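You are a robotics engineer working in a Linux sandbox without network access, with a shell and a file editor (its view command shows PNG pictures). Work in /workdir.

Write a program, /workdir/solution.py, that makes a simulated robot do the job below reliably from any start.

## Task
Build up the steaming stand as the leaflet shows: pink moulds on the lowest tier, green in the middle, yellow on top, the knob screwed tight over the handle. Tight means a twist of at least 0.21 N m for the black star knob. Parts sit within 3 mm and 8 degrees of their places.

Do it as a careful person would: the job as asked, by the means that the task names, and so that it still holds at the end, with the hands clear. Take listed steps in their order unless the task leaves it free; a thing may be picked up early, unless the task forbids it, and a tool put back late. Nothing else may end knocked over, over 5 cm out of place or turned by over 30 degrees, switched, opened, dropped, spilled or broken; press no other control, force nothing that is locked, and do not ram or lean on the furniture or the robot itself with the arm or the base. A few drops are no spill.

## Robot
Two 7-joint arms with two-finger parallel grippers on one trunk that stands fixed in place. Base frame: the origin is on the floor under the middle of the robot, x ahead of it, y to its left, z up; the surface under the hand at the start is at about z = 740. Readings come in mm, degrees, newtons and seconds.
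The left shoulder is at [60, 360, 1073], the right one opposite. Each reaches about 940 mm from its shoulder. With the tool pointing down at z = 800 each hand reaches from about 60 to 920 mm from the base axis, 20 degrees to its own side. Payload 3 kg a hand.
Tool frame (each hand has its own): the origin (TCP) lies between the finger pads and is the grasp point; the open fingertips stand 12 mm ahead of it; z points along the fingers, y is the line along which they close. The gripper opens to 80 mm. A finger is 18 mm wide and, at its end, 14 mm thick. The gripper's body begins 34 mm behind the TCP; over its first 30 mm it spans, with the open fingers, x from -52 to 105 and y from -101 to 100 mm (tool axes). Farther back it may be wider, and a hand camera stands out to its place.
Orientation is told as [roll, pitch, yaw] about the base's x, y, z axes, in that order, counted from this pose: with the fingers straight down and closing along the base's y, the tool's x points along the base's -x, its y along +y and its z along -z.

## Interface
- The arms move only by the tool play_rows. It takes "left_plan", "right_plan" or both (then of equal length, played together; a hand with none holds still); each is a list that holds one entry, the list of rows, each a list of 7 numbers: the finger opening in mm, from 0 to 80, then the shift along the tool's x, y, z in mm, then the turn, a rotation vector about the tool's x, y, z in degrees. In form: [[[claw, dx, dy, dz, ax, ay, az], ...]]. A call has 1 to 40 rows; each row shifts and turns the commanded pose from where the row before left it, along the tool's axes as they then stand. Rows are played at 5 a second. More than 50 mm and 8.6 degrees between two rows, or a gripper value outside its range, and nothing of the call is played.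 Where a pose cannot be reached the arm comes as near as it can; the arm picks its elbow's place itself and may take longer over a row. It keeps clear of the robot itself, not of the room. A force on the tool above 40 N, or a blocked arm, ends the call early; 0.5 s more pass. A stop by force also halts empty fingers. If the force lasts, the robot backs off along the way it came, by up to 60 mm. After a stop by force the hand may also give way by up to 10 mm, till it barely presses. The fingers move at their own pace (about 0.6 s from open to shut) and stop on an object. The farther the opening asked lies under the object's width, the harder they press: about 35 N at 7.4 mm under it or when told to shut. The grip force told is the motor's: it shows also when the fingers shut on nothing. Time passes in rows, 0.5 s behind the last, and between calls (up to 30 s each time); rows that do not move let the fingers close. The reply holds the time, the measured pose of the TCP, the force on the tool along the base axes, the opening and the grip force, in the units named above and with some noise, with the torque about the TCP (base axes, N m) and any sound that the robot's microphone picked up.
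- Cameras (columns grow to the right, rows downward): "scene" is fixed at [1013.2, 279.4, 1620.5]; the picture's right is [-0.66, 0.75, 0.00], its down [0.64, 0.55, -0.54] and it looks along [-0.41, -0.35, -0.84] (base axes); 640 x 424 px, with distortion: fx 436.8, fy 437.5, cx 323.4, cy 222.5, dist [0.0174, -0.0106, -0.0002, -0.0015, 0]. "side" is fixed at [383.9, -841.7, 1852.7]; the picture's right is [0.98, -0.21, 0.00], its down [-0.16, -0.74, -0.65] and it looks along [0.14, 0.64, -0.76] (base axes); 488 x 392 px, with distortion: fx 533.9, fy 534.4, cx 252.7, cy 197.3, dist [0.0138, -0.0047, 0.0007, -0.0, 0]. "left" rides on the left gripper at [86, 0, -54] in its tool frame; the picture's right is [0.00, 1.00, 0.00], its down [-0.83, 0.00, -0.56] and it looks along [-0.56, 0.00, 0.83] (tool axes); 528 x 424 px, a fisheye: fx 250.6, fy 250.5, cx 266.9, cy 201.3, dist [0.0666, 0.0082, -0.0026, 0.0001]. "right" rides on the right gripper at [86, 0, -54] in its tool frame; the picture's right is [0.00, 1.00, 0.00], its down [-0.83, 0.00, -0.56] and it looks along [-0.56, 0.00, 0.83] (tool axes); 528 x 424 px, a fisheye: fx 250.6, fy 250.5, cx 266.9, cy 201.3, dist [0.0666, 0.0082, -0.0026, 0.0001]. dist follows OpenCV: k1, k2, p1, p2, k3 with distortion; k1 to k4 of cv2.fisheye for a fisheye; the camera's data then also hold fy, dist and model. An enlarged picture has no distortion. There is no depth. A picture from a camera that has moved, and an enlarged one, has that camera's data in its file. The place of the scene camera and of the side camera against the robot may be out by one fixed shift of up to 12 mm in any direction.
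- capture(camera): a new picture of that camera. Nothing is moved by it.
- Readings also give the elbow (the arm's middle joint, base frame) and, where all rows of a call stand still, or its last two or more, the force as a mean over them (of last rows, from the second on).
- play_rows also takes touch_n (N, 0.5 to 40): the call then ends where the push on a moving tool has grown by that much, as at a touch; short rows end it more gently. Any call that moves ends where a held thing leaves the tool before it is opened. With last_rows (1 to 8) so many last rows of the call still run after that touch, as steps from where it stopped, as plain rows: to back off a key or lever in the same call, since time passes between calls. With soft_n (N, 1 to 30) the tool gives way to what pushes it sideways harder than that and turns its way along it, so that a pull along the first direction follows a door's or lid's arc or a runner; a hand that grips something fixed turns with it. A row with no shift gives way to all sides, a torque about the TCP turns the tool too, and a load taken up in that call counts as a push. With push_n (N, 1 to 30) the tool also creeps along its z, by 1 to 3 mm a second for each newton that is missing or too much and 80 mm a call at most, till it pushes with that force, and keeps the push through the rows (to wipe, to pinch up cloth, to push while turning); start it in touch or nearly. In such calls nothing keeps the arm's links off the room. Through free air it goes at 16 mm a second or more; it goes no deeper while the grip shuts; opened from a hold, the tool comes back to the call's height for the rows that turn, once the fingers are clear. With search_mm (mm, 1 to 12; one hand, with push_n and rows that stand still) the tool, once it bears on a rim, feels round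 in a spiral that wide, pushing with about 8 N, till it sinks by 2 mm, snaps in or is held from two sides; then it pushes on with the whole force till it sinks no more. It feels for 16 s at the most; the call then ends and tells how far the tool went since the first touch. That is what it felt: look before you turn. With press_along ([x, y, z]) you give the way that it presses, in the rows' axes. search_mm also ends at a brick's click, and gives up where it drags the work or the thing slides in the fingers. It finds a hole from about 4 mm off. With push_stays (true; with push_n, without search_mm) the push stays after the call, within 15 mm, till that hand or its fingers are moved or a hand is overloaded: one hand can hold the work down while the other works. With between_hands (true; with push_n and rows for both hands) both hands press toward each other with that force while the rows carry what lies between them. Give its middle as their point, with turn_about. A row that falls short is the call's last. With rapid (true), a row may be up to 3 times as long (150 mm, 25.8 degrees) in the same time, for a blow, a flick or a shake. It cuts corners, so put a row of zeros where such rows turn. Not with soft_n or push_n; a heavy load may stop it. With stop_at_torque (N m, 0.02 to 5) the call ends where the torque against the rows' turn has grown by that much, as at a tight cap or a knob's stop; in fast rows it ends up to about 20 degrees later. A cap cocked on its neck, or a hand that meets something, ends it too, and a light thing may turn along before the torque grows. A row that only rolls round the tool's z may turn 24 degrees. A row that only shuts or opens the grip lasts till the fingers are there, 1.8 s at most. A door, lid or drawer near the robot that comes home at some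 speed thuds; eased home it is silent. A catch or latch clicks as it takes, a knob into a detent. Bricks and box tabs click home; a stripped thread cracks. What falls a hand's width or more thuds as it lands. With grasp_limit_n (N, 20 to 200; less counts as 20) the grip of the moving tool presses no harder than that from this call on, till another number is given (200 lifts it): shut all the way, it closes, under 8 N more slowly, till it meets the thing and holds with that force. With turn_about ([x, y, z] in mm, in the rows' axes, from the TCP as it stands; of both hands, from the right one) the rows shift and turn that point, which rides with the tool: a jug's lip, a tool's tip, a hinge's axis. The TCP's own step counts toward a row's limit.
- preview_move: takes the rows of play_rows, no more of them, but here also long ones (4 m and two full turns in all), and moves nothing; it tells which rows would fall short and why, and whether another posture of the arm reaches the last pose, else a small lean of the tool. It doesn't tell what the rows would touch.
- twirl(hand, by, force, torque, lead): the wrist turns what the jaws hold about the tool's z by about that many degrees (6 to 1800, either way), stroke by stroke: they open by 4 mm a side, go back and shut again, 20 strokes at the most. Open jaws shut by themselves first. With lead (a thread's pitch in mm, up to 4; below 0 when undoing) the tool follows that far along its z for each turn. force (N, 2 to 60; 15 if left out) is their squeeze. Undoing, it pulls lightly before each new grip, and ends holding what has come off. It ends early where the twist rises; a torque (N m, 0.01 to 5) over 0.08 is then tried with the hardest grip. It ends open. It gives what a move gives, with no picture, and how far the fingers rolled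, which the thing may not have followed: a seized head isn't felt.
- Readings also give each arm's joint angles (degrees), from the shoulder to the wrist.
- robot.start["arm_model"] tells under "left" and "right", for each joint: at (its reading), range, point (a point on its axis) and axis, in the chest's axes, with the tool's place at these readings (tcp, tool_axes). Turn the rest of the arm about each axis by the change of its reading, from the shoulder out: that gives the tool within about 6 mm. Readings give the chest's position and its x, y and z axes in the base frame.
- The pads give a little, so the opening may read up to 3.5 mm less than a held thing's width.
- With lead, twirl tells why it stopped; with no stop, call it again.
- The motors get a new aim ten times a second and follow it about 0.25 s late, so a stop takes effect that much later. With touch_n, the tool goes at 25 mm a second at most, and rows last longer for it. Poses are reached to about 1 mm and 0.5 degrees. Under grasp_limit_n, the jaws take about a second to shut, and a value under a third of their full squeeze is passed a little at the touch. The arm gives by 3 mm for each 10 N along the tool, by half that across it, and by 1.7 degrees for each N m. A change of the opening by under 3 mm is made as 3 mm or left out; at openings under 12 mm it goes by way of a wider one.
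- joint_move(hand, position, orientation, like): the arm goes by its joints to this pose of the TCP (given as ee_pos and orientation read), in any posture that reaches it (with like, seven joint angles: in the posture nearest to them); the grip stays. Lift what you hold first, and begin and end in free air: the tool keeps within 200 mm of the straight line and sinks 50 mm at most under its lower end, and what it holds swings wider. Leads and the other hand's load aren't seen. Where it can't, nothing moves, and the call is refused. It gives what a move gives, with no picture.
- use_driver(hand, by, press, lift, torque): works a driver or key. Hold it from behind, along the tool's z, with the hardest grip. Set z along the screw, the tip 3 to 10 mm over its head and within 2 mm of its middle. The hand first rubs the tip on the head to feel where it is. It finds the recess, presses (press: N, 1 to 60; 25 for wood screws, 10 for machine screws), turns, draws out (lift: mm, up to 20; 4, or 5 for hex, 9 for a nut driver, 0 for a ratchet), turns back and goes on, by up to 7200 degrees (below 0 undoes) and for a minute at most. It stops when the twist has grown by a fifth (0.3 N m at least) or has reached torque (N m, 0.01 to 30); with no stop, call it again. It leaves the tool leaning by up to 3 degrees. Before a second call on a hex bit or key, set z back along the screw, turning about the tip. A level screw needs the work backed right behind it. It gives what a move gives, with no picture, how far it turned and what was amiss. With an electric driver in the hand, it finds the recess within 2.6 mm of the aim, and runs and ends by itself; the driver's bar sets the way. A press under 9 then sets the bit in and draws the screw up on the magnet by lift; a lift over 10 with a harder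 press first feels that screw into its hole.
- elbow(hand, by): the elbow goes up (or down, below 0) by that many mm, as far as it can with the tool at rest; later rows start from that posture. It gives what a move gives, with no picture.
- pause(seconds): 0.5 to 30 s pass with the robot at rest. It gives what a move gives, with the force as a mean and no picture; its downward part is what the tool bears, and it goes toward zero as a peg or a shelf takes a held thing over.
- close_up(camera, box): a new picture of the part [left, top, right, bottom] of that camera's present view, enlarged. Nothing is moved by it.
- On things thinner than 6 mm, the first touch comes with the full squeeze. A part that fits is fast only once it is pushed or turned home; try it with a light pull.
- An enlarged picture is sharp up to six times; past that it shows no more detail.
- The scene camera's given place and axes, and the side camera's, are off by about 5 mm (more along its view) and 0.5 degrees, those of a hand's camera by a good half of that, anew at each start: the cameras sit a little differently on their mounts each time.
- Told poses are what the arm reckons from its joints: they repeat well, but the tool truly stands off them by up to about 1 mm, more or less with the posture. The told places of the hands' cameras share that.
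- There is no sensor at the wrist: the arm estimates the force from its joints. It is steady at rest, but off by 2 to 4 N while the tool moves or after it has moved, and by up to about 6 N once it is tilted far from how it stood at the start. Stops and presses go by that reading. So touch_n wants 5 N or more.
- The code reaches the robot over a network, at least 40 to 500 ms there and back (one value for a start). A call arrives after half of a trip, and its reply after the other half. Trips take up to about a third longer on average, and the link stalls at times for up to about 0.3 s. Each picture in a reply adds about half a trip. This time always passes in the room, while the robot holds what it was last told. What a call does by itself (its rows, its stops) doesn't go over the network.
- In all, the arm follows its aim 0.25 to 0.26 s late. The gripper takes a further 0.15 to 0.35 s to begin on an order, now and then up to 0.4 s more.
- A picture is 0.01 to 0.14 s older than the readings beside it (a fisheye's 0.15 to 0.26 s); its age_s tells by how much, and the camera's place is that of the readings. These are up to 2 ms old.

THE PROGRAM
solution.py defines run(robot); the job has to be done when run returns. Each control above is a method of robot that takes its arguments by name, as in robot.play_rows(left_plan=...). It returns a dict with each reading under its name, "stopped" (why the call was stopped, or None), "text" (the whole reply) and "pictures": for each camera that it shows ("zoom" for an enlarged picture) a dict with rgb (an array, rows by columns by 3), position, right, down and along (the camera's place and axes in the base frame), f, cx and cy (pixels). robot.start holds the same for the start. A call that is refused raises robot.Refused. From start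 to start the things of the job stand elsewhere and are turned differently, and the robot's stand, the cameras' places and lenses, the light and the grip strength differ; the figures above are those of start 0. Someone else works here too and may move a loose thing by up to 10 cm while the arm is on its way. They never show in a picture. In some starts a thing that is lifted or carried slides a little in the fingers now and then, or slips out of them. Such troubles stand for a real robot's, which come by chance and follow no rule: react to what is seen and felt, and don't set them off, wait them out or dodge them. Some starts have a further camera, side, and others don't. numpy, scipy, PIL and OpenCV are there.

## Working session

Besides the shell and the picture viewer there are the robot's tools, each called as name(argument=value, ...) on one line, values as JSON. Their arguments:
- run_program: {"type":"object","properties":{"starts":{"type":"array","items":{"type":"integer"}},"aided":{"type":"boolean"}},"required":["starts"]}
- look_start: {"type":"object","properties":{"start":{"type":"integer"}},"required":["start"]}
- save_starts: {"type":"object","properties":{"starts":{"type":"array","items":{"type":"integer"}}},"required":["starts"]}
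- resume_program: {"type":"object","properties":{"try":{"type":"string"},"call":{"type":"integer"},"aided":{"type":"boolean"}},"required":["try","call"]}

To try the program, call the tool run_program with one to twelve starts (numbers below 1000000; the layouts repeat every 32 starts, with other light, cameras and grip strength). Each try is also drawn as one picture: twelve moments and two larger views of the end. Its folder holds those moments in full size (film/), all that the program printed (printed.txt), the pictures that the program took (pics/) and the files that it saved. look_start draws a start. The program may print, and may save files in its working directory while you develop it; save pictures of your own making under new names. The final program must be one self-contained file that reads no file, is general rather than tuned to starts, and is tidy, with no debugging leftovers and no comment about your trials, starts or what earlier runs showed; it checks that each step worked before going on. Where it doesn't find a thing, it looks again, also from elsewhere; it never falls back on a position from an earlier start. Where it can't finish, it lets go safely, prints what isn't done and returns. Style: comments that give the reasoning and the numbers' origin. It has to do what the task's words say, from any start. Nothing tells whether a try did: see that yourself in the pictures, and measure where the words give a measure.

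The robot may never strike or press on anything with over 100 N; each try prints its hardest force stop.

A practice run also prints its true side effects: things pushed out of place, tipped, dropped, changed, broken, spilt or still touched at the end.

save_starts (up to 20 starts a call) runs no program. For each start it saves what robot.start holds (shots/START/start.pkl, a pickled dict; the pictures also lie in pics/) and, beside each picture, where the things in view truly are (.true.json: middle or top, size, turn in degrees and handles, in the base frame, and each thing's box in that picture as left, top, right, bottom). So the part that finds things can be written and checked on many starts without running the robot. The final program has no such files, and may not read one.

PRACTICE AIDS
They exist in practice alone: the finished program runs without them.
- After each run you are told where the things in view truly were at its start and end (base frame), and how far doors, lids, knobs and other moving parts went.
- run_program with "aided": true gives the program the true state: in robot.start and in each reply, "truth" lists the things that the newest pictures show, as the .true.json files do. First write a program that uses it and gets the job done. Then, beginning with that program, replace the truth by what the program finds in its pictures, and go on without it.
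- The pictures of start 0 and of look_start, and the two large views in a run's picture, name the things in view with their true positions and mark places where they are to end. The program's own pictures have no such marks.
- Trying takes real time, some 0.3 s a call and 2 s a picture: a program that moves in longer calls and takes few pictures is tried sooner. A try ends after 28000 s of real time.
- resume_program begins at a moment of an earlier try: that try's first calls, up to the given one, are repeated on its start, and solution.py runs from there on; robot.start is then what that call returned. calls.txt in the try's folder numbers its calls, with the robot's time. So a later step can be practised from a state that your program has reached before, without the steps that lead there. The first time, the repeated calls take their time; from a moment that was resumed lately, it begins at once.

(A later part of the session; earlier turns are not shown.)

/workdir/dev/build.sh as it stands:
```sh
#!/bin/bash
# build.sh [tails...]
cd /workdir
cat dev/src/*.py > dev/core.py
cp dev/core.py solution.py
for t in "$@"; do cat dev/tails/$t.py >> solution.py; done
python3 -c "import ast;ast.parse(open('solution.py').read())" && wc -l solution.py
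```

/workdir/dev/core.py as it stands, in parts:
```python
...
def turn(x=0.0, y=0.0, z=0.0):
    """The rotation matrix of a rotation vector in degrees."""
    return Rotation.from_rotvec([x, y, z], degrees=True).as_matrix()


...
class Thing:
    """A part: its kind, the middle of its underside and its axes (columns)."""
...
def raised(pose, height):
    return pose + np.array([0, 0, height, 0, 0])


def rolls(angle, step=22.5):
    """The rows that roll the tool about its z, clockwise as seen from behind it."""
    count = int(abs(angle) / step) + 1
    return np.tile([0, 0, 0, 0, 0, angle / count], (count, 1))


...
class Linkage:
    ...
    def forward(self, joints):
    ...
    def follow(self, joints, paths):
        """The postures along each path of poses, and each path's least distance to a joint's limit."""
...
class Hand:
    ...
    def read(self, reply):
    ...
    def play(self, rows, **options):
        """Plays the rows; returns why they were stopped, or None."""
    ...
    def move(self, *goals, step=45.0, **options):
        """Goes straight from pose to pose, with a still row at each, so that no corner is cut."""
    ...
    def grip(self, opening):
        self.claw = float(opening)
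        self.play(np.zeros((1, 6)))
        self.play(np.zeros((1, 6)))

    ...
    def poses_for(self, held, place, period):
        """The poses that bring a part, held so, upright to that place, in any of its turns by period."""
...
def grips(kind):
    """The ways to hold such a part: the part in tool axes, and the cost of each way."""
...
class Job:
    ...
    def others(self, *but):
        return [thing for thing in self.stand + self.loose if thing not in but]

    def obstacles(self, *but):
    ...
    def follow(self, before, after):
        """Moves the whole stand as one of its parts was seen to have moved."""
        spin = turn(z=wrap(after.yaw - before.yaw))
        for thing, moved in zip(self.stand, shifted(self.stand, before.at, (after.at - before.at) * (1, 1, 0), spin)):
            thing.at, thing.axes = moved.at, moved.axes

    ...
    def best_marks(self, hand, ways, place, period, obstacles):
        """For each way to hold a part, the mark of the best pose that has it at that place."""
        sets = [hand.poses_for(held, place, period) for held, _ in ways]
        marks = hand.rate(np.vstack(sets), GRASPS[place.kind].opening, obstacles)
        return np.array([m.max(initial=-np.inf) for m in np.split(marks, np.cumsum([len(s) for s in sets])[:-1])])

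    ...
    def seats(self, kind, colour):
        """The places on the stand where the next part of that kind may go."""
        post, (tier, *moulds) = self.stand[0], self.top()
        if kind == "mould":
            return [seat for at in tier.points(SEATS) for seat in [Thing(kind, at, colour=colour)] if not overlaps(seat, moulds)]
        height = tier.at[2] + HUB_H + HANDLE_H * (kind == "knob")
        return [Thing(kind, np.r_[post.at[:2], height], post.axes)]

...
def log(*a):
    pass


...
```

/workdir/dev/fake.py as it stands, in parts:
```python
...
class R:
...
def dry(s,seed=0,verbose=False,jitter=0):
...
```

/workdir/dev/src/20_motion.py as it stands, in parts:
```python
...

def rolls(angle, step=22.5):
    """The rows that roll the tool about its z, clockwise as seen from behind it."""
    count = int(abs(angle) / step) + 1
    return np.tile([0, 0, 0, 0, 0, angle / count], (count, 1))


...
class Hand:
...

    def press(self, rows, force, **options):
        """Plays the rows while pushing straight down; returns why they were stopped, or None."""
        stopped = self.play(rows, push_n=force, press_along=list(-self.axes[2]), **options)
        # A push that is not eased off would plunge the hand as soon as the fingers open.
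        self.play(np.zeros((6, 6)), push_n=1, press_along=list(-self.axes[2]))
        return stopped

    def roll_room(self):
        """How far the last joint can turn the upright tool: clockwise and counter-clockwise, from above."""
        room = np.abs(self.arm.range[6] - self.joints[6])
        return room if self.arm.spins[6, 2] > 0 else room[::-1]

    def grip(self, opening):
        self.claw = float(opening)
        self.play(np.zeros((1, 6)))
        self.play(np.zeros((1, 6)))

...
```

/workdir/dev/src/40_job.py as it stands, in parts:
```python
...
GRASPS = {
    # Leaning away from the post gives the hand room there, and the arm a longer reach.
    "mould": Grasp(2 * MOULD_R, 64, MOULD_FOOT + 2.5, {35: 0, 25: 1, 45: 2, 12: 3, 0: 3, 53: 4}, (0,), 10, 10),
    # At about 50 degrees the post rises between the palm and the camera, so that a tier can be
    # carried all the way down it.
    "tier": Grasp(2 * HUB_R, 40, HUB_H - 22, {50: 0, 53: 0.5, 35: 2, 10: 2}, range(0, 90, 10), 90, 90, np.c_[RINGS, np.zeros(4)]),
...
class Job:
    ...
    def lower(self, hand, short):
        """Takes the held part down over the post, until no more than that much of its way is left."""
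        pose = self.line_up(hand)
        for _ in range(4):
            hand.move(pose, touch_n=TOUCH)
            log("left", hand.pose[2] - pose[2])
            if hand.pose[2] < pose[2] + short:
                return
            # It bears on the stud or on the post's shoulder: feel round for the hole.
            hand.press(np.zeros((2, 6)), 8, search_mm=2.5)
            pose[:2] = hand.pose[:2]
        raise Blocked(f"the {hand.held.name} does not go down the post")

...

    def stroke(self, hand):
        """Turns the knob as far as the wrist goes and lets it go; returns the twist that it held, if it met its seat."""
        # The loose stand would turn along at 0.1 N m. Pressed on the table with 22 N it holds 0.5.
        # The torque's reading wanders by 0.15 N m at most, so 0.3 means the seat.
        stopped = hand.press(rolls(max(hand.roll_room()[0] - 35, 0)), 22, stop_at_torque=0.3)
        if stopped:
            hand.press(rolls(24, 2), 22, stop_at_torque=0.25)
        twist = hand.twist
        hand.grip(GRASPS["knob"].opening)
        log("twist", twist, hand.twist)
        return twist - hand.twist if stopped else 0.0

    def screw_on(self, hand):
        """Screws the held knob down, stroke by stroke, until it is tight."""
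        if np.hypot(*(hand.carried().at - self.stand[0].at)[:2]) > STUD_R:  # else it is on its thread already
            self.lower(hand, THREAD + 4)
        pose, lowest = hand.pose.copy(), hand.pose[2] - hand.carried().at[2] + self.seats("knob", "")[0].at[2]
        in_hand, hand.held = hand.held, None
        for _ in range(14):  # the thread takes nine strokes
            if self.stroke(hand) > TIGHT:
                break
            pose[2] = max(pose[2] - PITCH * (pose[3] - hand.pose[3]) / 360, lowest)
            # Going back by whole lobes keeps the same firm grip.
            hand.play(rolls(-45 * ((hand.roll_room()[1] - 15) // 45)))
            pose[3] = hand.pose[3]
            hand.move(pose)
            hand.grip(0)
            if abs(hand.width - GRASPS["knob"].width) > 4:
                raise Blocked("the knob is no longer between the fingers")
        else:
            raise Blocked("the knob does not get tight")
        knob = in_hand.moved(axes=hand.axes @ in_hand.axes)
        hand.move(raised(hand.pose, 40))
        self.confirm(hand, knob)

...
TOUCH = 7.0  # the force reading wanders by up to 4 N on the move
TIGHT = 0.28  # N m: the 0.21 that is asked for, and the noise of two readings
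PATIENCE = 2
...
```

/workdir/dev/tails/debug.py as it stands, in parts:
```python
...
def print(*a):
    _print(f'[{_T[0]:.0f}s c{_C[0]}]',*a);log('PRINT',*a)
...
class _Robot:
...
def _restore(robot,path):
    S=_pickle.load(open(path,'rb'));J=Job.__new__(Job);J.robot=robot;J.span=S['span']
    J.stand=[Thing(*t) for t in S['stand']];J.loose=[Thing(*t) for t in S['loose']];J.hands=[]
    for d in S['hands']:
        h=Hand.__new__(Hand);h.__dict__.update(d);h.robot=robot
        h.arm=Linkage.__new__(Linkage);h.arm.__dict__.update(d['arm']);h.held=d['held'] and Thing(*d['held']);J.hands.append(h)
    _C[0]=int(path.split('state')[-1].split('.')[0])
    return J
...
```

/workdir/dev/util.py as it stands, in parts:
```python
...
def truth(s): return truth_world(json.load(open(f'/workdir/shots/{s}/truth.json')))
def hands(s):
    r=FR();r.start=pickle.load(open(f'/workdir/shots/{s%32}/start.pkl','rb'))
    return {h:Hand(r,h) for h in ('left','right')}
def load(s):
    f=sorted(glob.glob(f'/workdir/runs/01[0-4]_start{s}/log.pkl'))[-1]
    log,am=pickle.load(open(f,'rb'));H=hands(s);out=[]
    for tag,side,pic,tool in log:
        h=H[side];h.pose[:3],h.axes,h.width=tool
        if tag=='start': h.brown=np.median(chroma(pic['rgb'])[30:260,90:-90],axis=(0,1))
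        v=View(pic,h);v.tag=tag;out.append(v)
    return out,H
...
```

```bash
cd /workdir; grep "STEP\|SOUND\|stopped" runs/022_start1/log.txt | cut -c1-220
```

```text
STEP base=-88/0 handle=-89/0
STEP 0 [ 666.   -139.2   938.87  206.6    -0.1 ] 0.0 [-8.9  3.9 25.4] base=-88/0 handle=-89/0
STEP [ 666.1  -139.4   938.87  210.     -0.2 ] -0.24 [-9.4  2.8 26.4] 
STEP [ 666.2  -139.5   938.87  214.1    -0.2 ] -0.35 [-8.7  1.4 24.8] base=-88/0 handle=-89/0
STEP [ 666.3  -139.7   938.87  218.1    -0.1 ] -0.27 [-3.4  0.2 25. ] 
STEP [ 666.4  -140.2   938.77  222.3    -0.1 ] -0.12 [-5.5  0.9 25.3] base=-88/0 handle=-89/0
STEP [ 666.6  -140.4   938.77  226.2    -0.1 ] -0.12 [-7.9  1.9 27.6] 
STEP [ 666.7  -140.5   938.77  230.3    -0.1 ] -0.01 [-6.7  1.5 25.4] base=-88/0 handle=-89/0
STEP [ 666.9  -140.6   938.77  234.5     0.  ] -0.1 [-3.2 -1.3 26.3] 
STEP [ 667.1  -140.4   938.67  238.6     0.  ] 0.06 [-2.  -0.9 24.1] base=-88/0 handle=-89/0
STEP [ 667.3  -140.5   938.67  242.6     0.  ] -0.17 [-3.1 -1.3 26.5] 
STEP [ 667.4  -140.6   938.67  246.4     0.1 ] 0.02 [-3.   0.6 27. ] base=-88/0 handle=-89/0
STEP [ 667.6  -140.7   939.07  250.3     0.1 ] 0.07 [-6.4  0.1 28.3] 
STEP [ 667.7  -140.7   939.07  254.7     0.1 ] -0.05 [-1.2 -1.  25.2] base=-88/0 handle=-89/0
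STEP [ 667.9  -140.8   939.07  258.51    0.4 ] 0.09 [-2.  -2.5 24.3] 
STEP [ 668.1  -140.8   939.07  262.51    0.5 ] -0.07 [-1.2 -3.  27.3] base=-88/0 handle=-89/0
STEP 0 [ 666.9  -139.1   938.67  262.6    -0.3 ] 0.0 [-5.3  2.4 24.7] base=-88/0 handle=-89/0
STEP [ 666.8  -139.1   938.67  258.9    -0.3 ] 0.1 [-6.7  4.1 29.3] 
STEP [ 666.6  -139.1   938.67  255.     -0.4 ] 0.18 [-4.6  1.7 25.5] base=-88/0 handle=-89/0
STEP [ 666.5  -139.    938.67  251.1    -0.4 ] 0.17 [-5.   4.2 27.6] 
STEP [ 666.1  -139.2   938.87  246.7    -0.4 ] 0.21 [-4.4  4.5 24.8] base=-88/0 handle=-89/0
STEP [ 666.   -139.1   938.77  242.9    -0.3 ] 0.2 [-5.1  3.9 25.4] 
STEP [ 665.8  -139.1   938.77  238.9    -0.3 ] 0.21 [-5.1  4.  24.5] base=-88/0 handle=-90/0
STEP [ 665.7  -139.    938.77  235.2    -0.3 ] 0.17 [-5.   0.7 25.2] 
STEP [ 665.8  -139.    938.77  231.3    -0.3 ] 0.1 [-9.6  6.4 26.7] base=-88/0 handle=-90/0
STEP [ 666.   -138.9   938.77  227.1    -0.3 ] 0.3 [-7.1  5.2 26. ] 
STEP [ 665.9  -138.8   938.77  223.2    -0.3 ] 0.2 [-6.3  3.6 24.7] base=-88/0 handle=-90/0
STEP [ 666.1  -138.8   938.77  219.5    -0.4 ] 0.35 [-6.1  3.8 28.3] 
STEP [ 666.   -138.7   938.77  215.5    -0.3 ] 0.54 [-5.8  4.2 26.7] base=-89/0 handle=-90/0
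STEP [ 665.9  -138.5   938.77  211.7    -0.4 ] 0.5 [-6.7  2.4 25.7] 
STEP [ 666.7  -138.5   938.67  207.8    -0.5 ] 0.5 [-5.9  4.  24.1] base=-89/0 handle=-91/0
STEP [ 667.6  -138.1   938.77  204.     -0.7 ] 0.55 [-5.9  4.8 25.4] 
STEP [ 667.8  -138.3   935.57  199.4    -0.5 ] 0.46 [-4.3  4.1 24. ] base=-91/0 handle=-93/0
STEP [ 668.3  -138.6   934.07  195.4    -0.6 ] 0.49 [-5.8  4.3 22.8] 
STEP [ 668.6  -138.9   933.17  191.79   -0.7 ] 0.49 [-1.4  4.2 25. ] base=-92/0 handle=-94/0
STEP [ 669.   -139.8   933.07  188.09   -0.5 ] 0.58 [-1.7  0.3 23.7] 
STEP [ 669.1  -139.8   932.97  183.89   -0.5 ] 0.47 [ 0.6  1.5 22.1] base=-95/0 handle=-97/0
STEP [ 669.   -141.5   932.87  180.08   -0.8 ] 0.69 [ 0.6 -1.3 26.3] 
STEP [ 669.3  -141.1   932.87  175.59   -0.7 ] 0.39 [ 1.4 -1.5 26.6] base=-98/0 handle=-100/0
STEP 0 [ 665.8  -140.1   938.97  174.89   -1.  ] -0.06 [-12.    3.8  25.3] base=-98/0 handle=-100/0
STEP [ 666.9  -141.2   938.77  178.49   -1.2 ] 0.06 [-5.5 -0.9 24.8] 
STEP [ 667.7  -141.3   938.87  182.59   -1.  ] -0.03 [-6.5  1.7 24.7] base=-97/0 handle=-99/0
STEP [ 668.1  -141.3   938.87  186.79   -1.1 ] 0.08 [-3.2 -0.7 25.2] 
STEP [ 667.6  -141.4   938.57  190.18   -0.9 ] -0.2 [-5.9 -2.5 25.8] base=-97/0 handle=-99/0
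STEP [ 667.7  -142.2   938.27  194.18   -0.9 ] -0.26 [-7.   0.8 23.8] 
STEP [ 667.7  -142.3   938.27  197.48   -0.8 ] -0.4 [-6.1  0.5 24.3] base=-97/0 handle=-99/0
STEP [ 667.8  -142.4   938.27  201.98   -0.7 ] -0.27 [-6.4  0.3 27.8] 
STEP [ 667.8  -142.5   938.27  206.08   -0.6 ] -0.2 [-5.  -0.7 25.4] base=-97/0 handle=-99/0
STEP [ 667.9  -142.6   938.27  210.28   -0.6 ] -0.21 [-6.6 -1.7 25.3] 
STEP [ 668.   -142.6   938.27  214.19   -0.5 ] -0.04 [-4.4 -1.8 24.6] base=-96/0 handle=-98/0
STEP [ 668.   -142.7   938.27  218.29   -0.4 ] -0.17 [-2.5 -2.2 24.9] 
STEP [ 668.   -142.7   938.27  222.29   -0.3 ] -0.06 [-3.2 -4.9 25.5] base=-96/0 handle=-98/0
STEP [ 668.2  -142.9   938.37  226.29   -0.2 ] -0.01 [-3.  -3.6 26.1] 
STEP [ 668.3  -142.9   938.37  230.4    -0.1 ] -0.02 [-2.  -4.1 27.5] base=-96/0 handle=-98/0
```

```bash
cd /workdir; cat > dev/tails/t3.py <<'E'


def run(robot):
    robot=_Robot(robot);J=_restore(robot,'/workdir/runs/020_start1/state197.pkl')
    h=J.hands[1];h.held=None;h.read(robot.start)
    def tr():
        T={x['name'].split()[-1]:x for x in robot.capture(camera='left')['truth']}
        return ' '.join(f"{k}={T[k]['yaw']:.0f}/{T[k]['tilt']}" for k in ('base','knob') if k in T)
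    def regrip(back=0):
        h.grip(46);h.play(rolls(-back));p=np.array([666.2,-139.1,939,h.pose[3],0]);h.move(p);h.move(p);h.grip(0)
    def steps(d,n,F):
        M=[]
        for k in range(n):
            h.play(rolls(d,24),push_n=F,push_stays=True);M.append(f'{h.pose[3]:.0f}:{h.twist}'+(f'(w{h.width} z{h.pose[2]:.0f} {tr()})' if k%4==3 else ''))
        log('STEPS',F,' '.join(M))
    regrip(45)
    for F in (10,14,18):
        h.play(np.zeros((5,6)),push_n=24,push_stays=True)
        h.play(rolls(-52,4),push_n=24,push_stays=True)
        h.play(np.zeros((5,6)),push_n=F,push_stays=True);log('STEPS',tr(),h.pose,h.force)
        steps(4,16,F)
        h.play(np.zeros((6,6)),push_n=1)
        regrip()
    h.grip(46);h.move(raised(h.pose,40))
E
dev/build.sh debug t3
```

```text
1459 solution.py
```

resume_program(try="020_start1", call=276, aided=true)

```text
start 1: the program ran to its end; ended at 540 s after 106 calls; force stops 0; side effects: none; picture: runs/023_start1/film.png
truly, at the start (base frame, mm): steaming stand base middle [666.0, -139.0, 837.0], turned -91.0 degrees; pink nest mould middle [471.0, -121.0, 753.0], turned -141.0 degrees; pink nest mould middle [855.0, -400.0, 753.0], turned -82.0 degrees; pink nest mould middle [723.0, 124.0, 753.0], turned 93.0 degrees; pink nest mould middle [372.0, -253.0, 753.0], turned 63.0 degrees; steaming tier middle [851.0, 0.0, 763.0], turned -90.0 degrees; green nest mould middle [649.0, 101.0, 753.0], turned -91.0 degrees; green nest mould middle [615.0, -411.0, 753.0], turned -5.0 degrees; green nest mould middle [708.0, -276.0, 753.0], turned 51.0 degrees; green nest mould middle [731.0, 15.0, 753.0], turned 111.0 degrees; steaming tier middle [851.0, -260.0, 763.0], turned -90.0 degrees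; yellow nest mould middle [544.0, -5.0, 753.0], turned -78.0 degrees; yellow nest mould middle [557.0, -285.0, 753.0], turned 63.0 degrees; yellow nest mould middle [748.0, -414.0, 753.0], turned -89.0 degrees; yellow nest mould middle [632.0, -5.0, 753.0], turned 95.0 degrees; wooden lifting handle middle [449.0, 4.0, 747.0], turned -73.0 degrees
truly, at the end (base frame, mm): steaming stand base middle [671.0, -140.0, 837.0], turned -120.0 degrees; pink nest mould middle [471.0, -121.0, 753.0], turned -141.0 degrees; pink nest mould middle [855.0, -400.0, 753.0], turned -82.0 degrees; pink nest mould middle [723.0, 124.0, 753.0], turned 93.0 degrees; pink nest mould middle [372.0, -253.0, 753.0], turned 63.0 degrees; steaming tier middle [671.0, -141.0, 883.0], turned -121.0 degrees; green nest mould middle [649.0, 101.0, 753.0], turned -91.0 degrees; green nest mould middle [615.0, -411.0, 753.0], turned -5.0 degrees; green nest mould middle [708.0, -276.0, 753.0], turned 51.0 degrees; green nest mould middle [731.0, 15.0, 753.0], turned 111.0 degrees; steaming tier middle [671.0, -141.0, 837.0], turned -119.0 degrees; yellow nest mould middle [544.0, -5.0, 753.0], turned -78.0 degrees; yellow nest mould middle [557.0, -285.0, 753.0], turned 63.0 degrees; yellow nest mould middle [748.0, -414.0, 753.0], turned -89.0 degrees; yellow nest mould middle [632.0, -5.0, 753.0], turned 95.0 degrees; wooden lifting handle middle [671.0, -141.0, 913.0], turned -123.0 degrees
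```

```bash
cd /workdir; grep "STEP\|SOUND\|stopped" runs/023_start1/log.txt | cut -c1-520
```

```text
STEPS base=-88/0 [ 667.8  -140.7   939.17  258.4     0.1 ] [ 2.2 -5.5 10.4]
STEPS 10 255:0.04 251:-0.09 247:-0.07 243:0.24(w29.0 z939 base=-88/0) 239:-0.09 235:0.12 231:0.25 227:0.23(w29.0 z939 base=-88/0) 223:0.26 219:0.31 215:0.54 212:0.26(w29.0 z939 base=-89/0) 207:0.4 203:0.37 199:0.38 195:0.55(w29.0 z939 base=-98/0)
STEPS base=-97/0 [ 668.6  -141.6   938.97  246.4     0.1 ] [ 4.8 -5.5 13.4]
STEPS 14 243:0.08 239:0.11 235:0.09 231:0.02(w28.9 z939 base=-98/0) 227:0.12 223:0.27 219:0.27 215:0.19(w28.9 z939 base=-98/0) 211:0.31 207:0.36 203:0.47 199:0.37(w28.9 z939 base=-99/0) 196:0.45 192:0.53 187:0.65 183:0.33(w28.9 z939 base=-108/0)
STEPS base=-109/0 [ 667.8  -142.3   938.97  234.3     0.2 ] [ 2.5 -7.5 17.7]
STEPS 18 231:0.13 227:0.03 223:0.02 219:0.18(w28.9 z939 base=-109/0) 215:0.11 211:0.3 207:-0.01 203:0.05(w28.9 z939 base=-109/0) 199:0.35 195:0.34 191:0.47 188:0.32(w28.9 z939 base=-109/0) 183:0.53 179:0.34 175:0.41 171:0.67(w29.0 z939 base=-119/0)
```

```bash
cd /workdir; python3 - <<'E'
p='dev/src/20_motion.py';s=open(p).read()
a=s.index("    def press(self, rows, force");b=s.index("    def roll_room")
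s=s[:a]+'''    def ease(self):
        """Ends a push, which would otherwise plunge the hand as soon as the fingers open."""
        self.play(still(6), push_n=1, press_along=self.down)

    @property
    def down(self):
        return [float(-x) for x in self.axes[2]]

    def mean_twist(self, **options):
        """The torque against 16 degrees of clockwise roll. One reading is off by 0.1 N m, anew after each move."""
        readings = []
        for _ in range(8):
            self.play(rolls(2), **options)
            readings.append(self.twist)
        return np.mean(readings)

'''+s[b:]
s=s.replace('''def rolls(angle, step=22.5):''','''def still(count):
    return np.zeros((count, 6))


def rolls(angle, step=22.5):''')
s=s.replace("self.play(np.zeros((1, 6)))","self.play(still(1))")
open(p,'w').write(s)
p='dev/src/40_job.py';s=open(p).read()
s=s.replace("            hand.press(np.zeros((2, 6)), 8, search_mm=2.5)\n","            hand.play(still(2), push_n=8, search_mm=2.5, press_along=hand.down)\n            hand.ease()\n")
a=s.index("    def stroke(self, hand):");b=s.index("    def screw_on(self, hand):")
s=s[:a]+'''    def stroke(self, hand):
        """Turns the knob as far as the wrist goes and lets it go; True if it is then tight."""
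        # The stand is loose. Pressed on the table with 15 N it takes 0.4 N m before it turns along,
        # which also keeps the thread from harm; from 25 N on the pads would slide down the knob.
        push = dict(push_n=15, push_stays=True)
        sweep_left = max(hand.roll_room()[0] - 35, 0)
        seated = hand.play(np.vstack([still(3), rolls(sweep_left)]), stop_at_torque=0.3, **push)
        if seated:  # from here the twist grows by 0.014 N m a degree
            hand.play(np.vstack([still(4), rolls(6, 3)]), **push)
            twist = hand.mean_twist(**push)
        hand.ease()
        hand.grip(GRASPS["knob"].opening)
        if not seated:
            return False
        # The same roll with open fingers tells how much of that reading was the wrist's own friction.
        hand.play(rolls(-16))
        free = hand.mean_twist()
        log("twist", twist, free)
        return twist - free > TIGHT

'''+s[b:]
s=s.replace("if self.stroke(hand) > TIGHT:","if self.stroke(hand):").replace("for _ in range(14):  # the thread takes nine strokes","for _ in range(16):  # the thread takes nine or ten strokes")
s=s.replace("TIGHT = 0.28  # N m: the 0.21 that is asked for, and the noise of two readings","TIGHT = 0.26  # N m: the 0.21 that is asked for, and the 0.05 that the measurement may be off")
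open(p,'w').write(s)
E
cat > dev/tails/t3.py <<'E'


def run(robot):
    robot=_Robot(robot);J=_restore(robot,'/workdir/runs/020_start1/state197.pkl')
    h=J.hands[1]
    J.screw_on(h)
    def tr():
        T={x['name'].split()[-1]:x for x in robot.capture(camera='left')['truth']}
        return ' '.join(f"{k}={T[k]['yaw']:.0f}/{T[k]['tilt']}" for k in ('base','knob') if k in T)
    log('STEPS',tr())
    h.move(raised(h.pose,-40));h.grip(0);M=[]
    h.play(np.zeros((5,6)),push_n=20,push_stays=True)
    for k in range(16):
        h.play(rolls(-3,24),push_n=20,push_stays=True);M.append(f'{h.pose[3]:.0f}:{h.twist}'+(f'(w{h.width} z{h.pose[2]:.0f} {tr()})' if k%4==3 else ''))
    log('STEPS',' '.join(M))
    h.ease();h.grip(46);h.move(raised(h.pose,40))
E
dev/build.sh debug t3
```

```text
1473 solution.py
```

resume_program(try="020_start1", call=197, aided=true)

```text
start 1: the program ran to its end; ended at 488 s after 130 calls; force stops 0; side effects: none; picture: runs/024_start1/film.png
truly, at the start (base frame, mm): steaming stand base middle [666.0, -139.0, 837.0], turned -91.0 degrees; pink nest mould middle [471.0, -121.0, 753.0], turned -141.0 degrees; pink nest mould middle [855.0, -400.0, 753.0], turned -82.0 degrees; pink nest mould middle [723.0, 124.0, 753.0], turned 93.0 degrees; pink nest mould middle [372.0, -253.0, 753.0], turned 63.0 degrees; steaming tier middle [851.0, 0.0, 763.0], turned -90.0 degrees; green nest mould middle [649.0, 101.0, 753.0], turned -91.0 degrees; green nest mould middle [615.0, -411.0, 753.0], turned -5.0 degrees; green nest mould middle [708.0, -276.0, 753.0], turned 51.0 degrees; green nest mould middle [731.0, 15.0, 753.0], turned 111.0 degrees; steaming tier middle [851.0, -260.0, 763.0], turned -90.0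 degrees; yellow nest mould middle [544.0, -5.0, 753.0], turned -78.0 degrees; yellow nest mould middle [557.0, -285.0, 753.0], turned 63.0 degrees; yellow nest mould middle [748.0, -414.0, 753.0], turned -89.0 degrees; yellow nest mould middle [632.0, -5.0, 753.0], turned 95.0 degrees; wooden lifting handle middle [449.0, 4.0, 747.0], turned -73.0 degrees
truly, at the end (base frame, mm): steaming stand base middle [669.0, -140.0, 837.0], turned -104.0 degrees; pink nest mould middle [471.0, -121.0, 753.0], turned -141.0 degrees; pink nest mould middle [855.0, -400.0, 753.0], turned -82.0 degrees; pink nest mould middle [723.0, 124.0, 753.0], turned 93.0 degrees; pink nest mould middle [372.0, -253.0, 753.0], turned 63.0 degrees; steaming tier middle [668.0, -140.0, 883.0], turned -104.0 degrees; green nest mould middle [649.0, 101.0, 753.0], turned -91.0 degrees; green nest mould middle [615.0, -411.0, 753.0], turned -5.0 degrees; green nest mould middle [708.0, -276.0, 753.0], turned 51.0 degrees; green nest mould middle [731.0, 15.0, 753.0], turned 111.0 degrees; steaming tier middle [669.0, -140.0, 837.0], turned -103.0 degrees; yellow nest mould middle [544.0, -5.0, 753.0], turned -78.0 degrees; yellow nest mould middle [557.0, -285.0, 753.0], turned 63.0 degrees; yellow nest mould middle [748.0, -414.0, 753.0], turned -89.0 degrees; yellow nest mould middle [632.0, -5.0, 753.0], turned 95.0 degrees; wooden lifting handle middle [669.0, -140.0, 913.0], turned -106.0 degrees
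```

```bash
cd /workdir; grep "STEP\|SOUND\|play.*stop\|twist\|^on\|^fit" runs/024_start1/log.txt | grep -v CALL| cut -c1-420
```

```text
fit 1 left knob 1 m 0.91 s 0.94 at [702.66 -82.17 947.59] yaw 102.19 lean 0.44 d [ 0.13 -0.5  -0.11]
fit 2 left knob 1 m 0.91 s 0.94 at [702.64 -82.21 947.61] yaw 102.2 lean 0.43 d [ 0.11 -0.53 -0.09]
fit 3 left post 1 m 0.89 s 0.88 at [ 666.57 -139.26  740.  ] yaw 2.07 lean 0.0 d [ 0.41 -0.65 -0.  ]
  play c202 left 2 {'touch_n': 7.0} -> [ 666.2  -139.1   946.47  242.1    -0.2 ] w 29.0 F [-0.3 -2.1  0.5] J [ 29  57  21  52 -19  74 108] stopped in row 2 (left hand): TOUCH
  play c203 left 16 {'stop_at_torque': 0.3, 'push_n': 15, 'push_stays': True} -> [ 667.1  -139.2   945.47  -40.      0.5 ] w 29.0 F [-4.2  0.1 13.7] J [  17   64   49   51  -44   79 -167] 
  play c211 left 15 {'stop_at_torque': 0.3, 'push_n': 15, 'push_stays': True} -> [ 667.6  -139.1   944.67  -37.      0.5 ] w 29.0 F [-2.7  2.1 13.1] J [  19   62   43   51  -38   78 -165] 
  play c219 left 14 {'stop_at_torque': 0.3, 'push_n': 15, 'push_stays': True} -> [ 667.   -139.    943.67  -37.6     0.5 ] w 29.2 F [-0.1  0.4 14.4] J [  20   61   41   52  -36   77 -166] 
  play c227 left 15 {'stop_at_torque': 0.3, 'push_n': 15, 'push_stays': True} -> [ 667.9  -142.1   942.07  -35.1     0.8 ] w 29.2 F [ 4.5 -5.8 14.3] J [  21   61   38   51  -34   76 -164] 
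  play c235 left 14 {'stop_at_torque': 0.3, 'push_n': 15, 'push_stays': True} -> [ 666.4  -138.5   941.27  -35.3     0.5 ] w 29.2 F [-4.1  4.3 13.9] J [  22   60   36   52  -32   75 -165] 
  play c243 left 13 {'stop_at_torque': 0.3, 'push_n': 15, 'push_stays': True} -> [ 667.6  -139.    940.57  -34.3     0.5 ] w 29.2 F [ 0.1 -3.3 15.8] J [  23   60   34   52  -30   75 -165] 
  play c251 left 13 {'stop_at_torque': 0.3, 'push_n': 15, 'push_stays': True} -> [ 668.1  -139.    939.47  -33.8     0.7 ] w 29.2 F [ 0.4  2.4 14. ] J [  23   59   33   52  -29   74 -164] 
  play c259 left 13 {'stop_at_torque': 0.3, 'push_n': 15, 'push_stays': True} -> [ 668.5  -140.2   938.77  -33.5     0.9 ] w 29.2 F [ 6.1 -3.4 14.1] J [  23   59   32   52  -28   74 -164] 
  play c267 left 13 {'stop_at_torque': 0.3, 'push_n': 15, 'push_stays': True} -> [ 667.   -138.7   939.17  -33.4     0.5 ] w 29.0 F [-5.6  4.5 15.1] J [  24   59   32   52  -28   74 -164] 
  play c275 left 14 {'stop_at_torque': 0.3, 'push_n': 15, 'push_stays': True} -> [ 666.3  -138.5   939.67  172.8    -0.3 ] w 29.0 F [0.1 0.4 1.4] J [38 55  2 53 -2 72 33] stopped in row 6 (left hand): the torque grew by the amount asked; the commanded pose is now the measured one
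twist 0.5 0.06
fit 4 left knob 1 m 0.97 s 1.0 at [ 668.72 -140.85  919.47] yaw 16.99 lean 0.08 d [ 2.15 -1.58  0.07]
on 0.97 [ 2.15 -1.58  0.07] 0.08 14.92
STEPS base=-105/0
STEPS 153:-0.17 156:-0.27 159:-0.31 162:-0.3(w29.2 z938 base=-104/0) 165:-0.17 168:-0.27 171:-0.2 174:-0.22(w29.2 z938 base=-104/0) 177:-0.06 180:-0.04 183:-0.04 186:-0.04(w29.2 z938 base=-104/0) 189:0.04 192:-0.05 195:0.12 198:0.01(w29.2 z938 base=-104/0)
```

```bash
cd /workdir; cat > /tmp/p.py <<'E'
import sys;sys.path.insert(0,'/workdir/dev')
from fake import *
np.set_printoptions(suppress=True,precision=0,linewidth=200)
for s,kind in ((27,'tier'),(4,'handle')):
    J=dry(s,0,True)
    print('stand',J.stand[0].at,J.stand[0].yaw,J.span,[(t.name,t.at[:2],round(t.yaw)) for t in J.loose])
    th=[t for t in J.loose if t.kind==kind][0];ways=grips(kind)
    for h in J.hands:
        print(h.side,'take',J.best_marks(h,ways,th,GRASPS[kind].period,J.obstacles(th)))
        print(h.side,'take alone',J.best_marks(h,ways,th,GRASPS[kind].period,J.obstacles(*J.others())))
        print(h.side,'put',J.best_marks(h,ways,J.seats(kind,'')[0],GRASPS[kind].seat_period,J.obstacles()))
E
python3 /tmp/p.py
```

```text
27 FAIL no grip can put the tier on gap 1.5 (pink mould) slack 19 rows 554 cpu 18 pL25 pR35 pL35 pL53 tR50 gL25 gL35 gR35 gR35 yR35 [no grip can put the tier on.] yR35 [no grip can put the tier on.] hR35 [no grip can put the tier on.] 15
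stand [734. -42. 740.] -84.0 (np.float64(-342.1296246374887), np.float64(214.0), np.float64(908.0)) [('tier', array([908.,  98.]), -89), ('yellow mould', array([ 603., -183.]), 0), ('yellow mould', array([ 715., -309.]), 0), ('knob', array([ 498., -342.]), -109), ('yellow mould', array([440.,  60.]), 0), ('yellow mould', array([380., -40.]), 0), ('handle', array([560., 160.]), -30)]
right take [-inf -inf -inf -inf -inf -inf -inf -inf -inf -inf -inf -inf -inf -inf -inf -inf -inf -inf -inf -inf -inf -inf -inf -inf -inf -inf -inf -inf -inf -inf -inf -inf -inf -inf -inf -inf]
right take alone [-inf -inf -inf -inf -inf -inf -inf -inf -inf -inf -inf -inf -inf -inf -inf -inf -inf -inf -inf -inf -inf -inf -inf -inf -inf -inf -inf -inf -inf -inf -inf -inf -inf -inf -inf -inf]
right put [ 22.  22.  22.  22.  22.  22.  22.  22.  22.  22.  22.  22.  22.  22.  22.  22.  22.  22.  13.  13.  13.  13.  13.  13.  13.  13.  13. -inf -inf -inf -inf -inf -inf -inf -inf -inf]
left take [-inf -inf -inf -inf -inf -inf -inf -inf -inf -inf -inf -inf -inf -inf -inf -inf -inf -inf -inf -inf -inf -inf -inf -inf -inf -inf -inf -inf -inf -inf -inf -inf -inf -inf -inf -inf]
left take alone [-inf -inf -inf -inf -inf -inf -inf -inf -inf -inf -inf -inf -inf -inf -inf -inf -inf -inf -inf -inf -inf -inf -inf -inf -inf -inf -inf -inf -inf -inf -inf -inf -inf -inf -inf -inf]
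left put [ 22.  22.  22.  19.  16.  22.  22.  22.  22.  22.  22.  22.  20.  16.  22.  22.  22.  22.  13.  13.  13.  12.  10.  13.  13.  13.  13. -inf -inf -inf -inf -inf -inf -inf -inf -inf]
4 FAIL no grip can put the handle on gap 1.4 (yellow mould) slack 14 rows 816 cpu 23 pR35 pR35 pL35 pL53 tL50 gR35 gR35 gL35 gL45 tR53 yR25 yR0 yR35 yL35 kL0 [no grip can put the handle on.] kL0 [no grip can put the handle on.] kL0 [no grip can put the handle on.] 20
stand [706. -80. 740.] -89.99999999999999 (np.float64(-353.0), np.float64(168.0), np.float64(892.0)) [('handle', array([851., -52.]), -6), ('knob', array([480.,  40.]), -30)]
right take [-inf -inf -inf -inf -inf -inf -inf -inf -inf -inf -inf -inf -inf -inf -inf]
right take alone [ 20.  21.  18.  16.  18. -inf -inf -inf -inf -inf -inf -inf  21.  18.  19.]
right put [22. 22. 22. 22. 22. 22. 22. 22. 22. 22. 22. 22. 22. 22. 22.]
left take [-inf -inf -inf -inf -inf -inf -inf -inf -inf -inf -inf -inf -inf -inf -inf]
left take alone [-inf -inf -inf -inf -inf -inf -inf -inf -inf -inf -inf -inf -inf -inf -inf]
left put [22. 22. 22. 22. 22. 22. 22. 22. 22. 21. 21. 21. 22. 22. 22.]
```

```bash
cd /workdir; cat > /tmp/p.py <<'E'
import sys;sys.path.insert(0,'/workdir/dev')
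from fake import *
np.set_printoptions(suppress=True,precision=0,linewidth=200)
r=R();r.start=pickle.load(open(f'/workdir/shots/27/start.pkl','rb'))
J=Job(r);h=J.hands[1];print(r.start['chest position'],h.arm.pivots)
th=Thing('tier',np.array([908,98,740.]),turn(z=-89))
for held,c in grips('tier')[::2]:
    P=h.poses_for(held,th,90)
    paths=np.linspace(h.home,P,13,axis=1)[:,1:]
    post,sl=h.arm.follow(h.arm.home,paths)
    k=np.argmin(abs(P[:,3]+15))
    print(P[k],sl[k],post[k,-1],np.linalg.norm(h.arm.forward(post[k,-1:])[0]-P[k,:3]))
for s in range(32):
    W=truth(s);print(s,[(t.name,t.at[:2]) for t in W if t.at[0]>880])
E
python3 /tmp/p.py
```

```text
[0.1, 0.1, 1073.1] [[  60.  360. 1073.]
 [  60.  360. 1073.]
 [  92.  357. 1387.]
 [ 174.  349. 1379.]
 [ 538.  316. 1236.]
 [ 538.  316. 1236.]
 [ 626.  307. 1129.]]
[906.  98. 779.   1.  50.] -inf [  13.   83.    4.   41.  -65.   16. -109.] 3.8059310500869965
[906.  99. 779. -19.  50.] -inf [   1.   87.   28.   42.  -59.    7. -152.] 9.647159717606042
[906.  99. 779. -39.  50.] -inf [ -10.   97.   60.   46.  -53.   14. -202.] 6.032523624678696
[907. 100. 779. -59.  50.] -inf [  -7.  103.   80.   34.  -45.   36. -239.] 10.610461561114136
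[906.  98. 779.  11.  50.] 3.5166737367094285 [  17.   83.    1.   39.  -63.   25. -101.] 2.2731999812848933
[906.  98. 778.  -9.  53.] -inf [   9.   85.    8.   40.  -68.    6. -118.] 9.570094853369811
[906.  99. 778. -29.  53.] -inf [  -7.   93.   49.   46.  -58.    5. -182.] 23.274049090114996
[906. 100. 778. -49.  53.] -inf [ -12.  104.   77.   44.  -55.   22. -223.] 6.985515833701858
[906.  97. 778.  21.  53.] -4.836870305989102 [ 21.  88.  -3.  30. -61.  35. -94.] 2.7106143399394513
[906.  98. 779.   1.  35.] -inf [  12.   87.   18.   31.  -44.   33. -140.] 4.335880969305853
[906.  99. 779. -19.  35.] -inf [   5.   87.   31.   37.  -42.   27. -169.] 4.14630922788453
[907.  99. 779. -39.  35.] -inf [   1.   92.   46.   32.  -37.   33. -203.] 5.906958487972472
[907.  99. 779. -59.  35.] -inf [  13.  102.   59.    1.  -28.   55. -239.] 35.7632731086585
[906.  98. 779.  11.  35.] -inf [  17.   94.   13.   16.  -40.   43. -134.] 10.897935499057633
[907.  98. 777.  -9.  10.] -inf [  13.   88.   11.    7.  -15.   80. -175.] 124.90304452978732
[908.  98. 777. -29.  10.] -inf [   1.   50.   20.   89.  -28.   29. -175.] 146.2515444763451
[908.  98. 777. -49.  10.] -inf [   9.   59.    9.   49.   -4.   42. -212.] 223.83161788882435
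[908.  98. 777.  21.  10.] -inf [  28.  119.   14.   -3.  -15.   97. -150.] 414.1074326573989
0 []
1 []
2 []
3 []
4 [('tier', array([ 892., -195.]))]
5 [('tier', array([901., 150.])), ('tier', array([ 901., -110.])), ('yellow mould', array([ 931., -250.]))]
6 []
7 []
8 [('tier', array([901., 100.])), ('tier', array([ 897., -118.]))]
9 [('tier', array([902., 100.])), ('tier', array([ 888., -130.]))]
10 [('green mould', array([898., 201.]))]
11 []
12 []
13 []
14 [('green mould', array([ 900., -258.]))]
15 [('pink mould', array([ 881., -289.]))]
16 [('green mould', array([ 907., -404.]))]
17 []
18 []
19 []
20 []
21 []
22 [('yellow mould', array([881., 233.]))]
23 []
24 []
25 [('tier', array([901., 150.])), ('tier', array([ 901., -110.]))]
26 []
27 [('tier', array([908.,  98.])), ('tier', array([ 907., -226.]))]
28 [('tier', array([901., 150.])), ('tier', array([ 901., -110.])), ('yellow mould', array([ 881., -238.]))]
29 []
30 []
31 [('tier', array([891., 143.])), ('tier', array([ 901., -110.]))]
```

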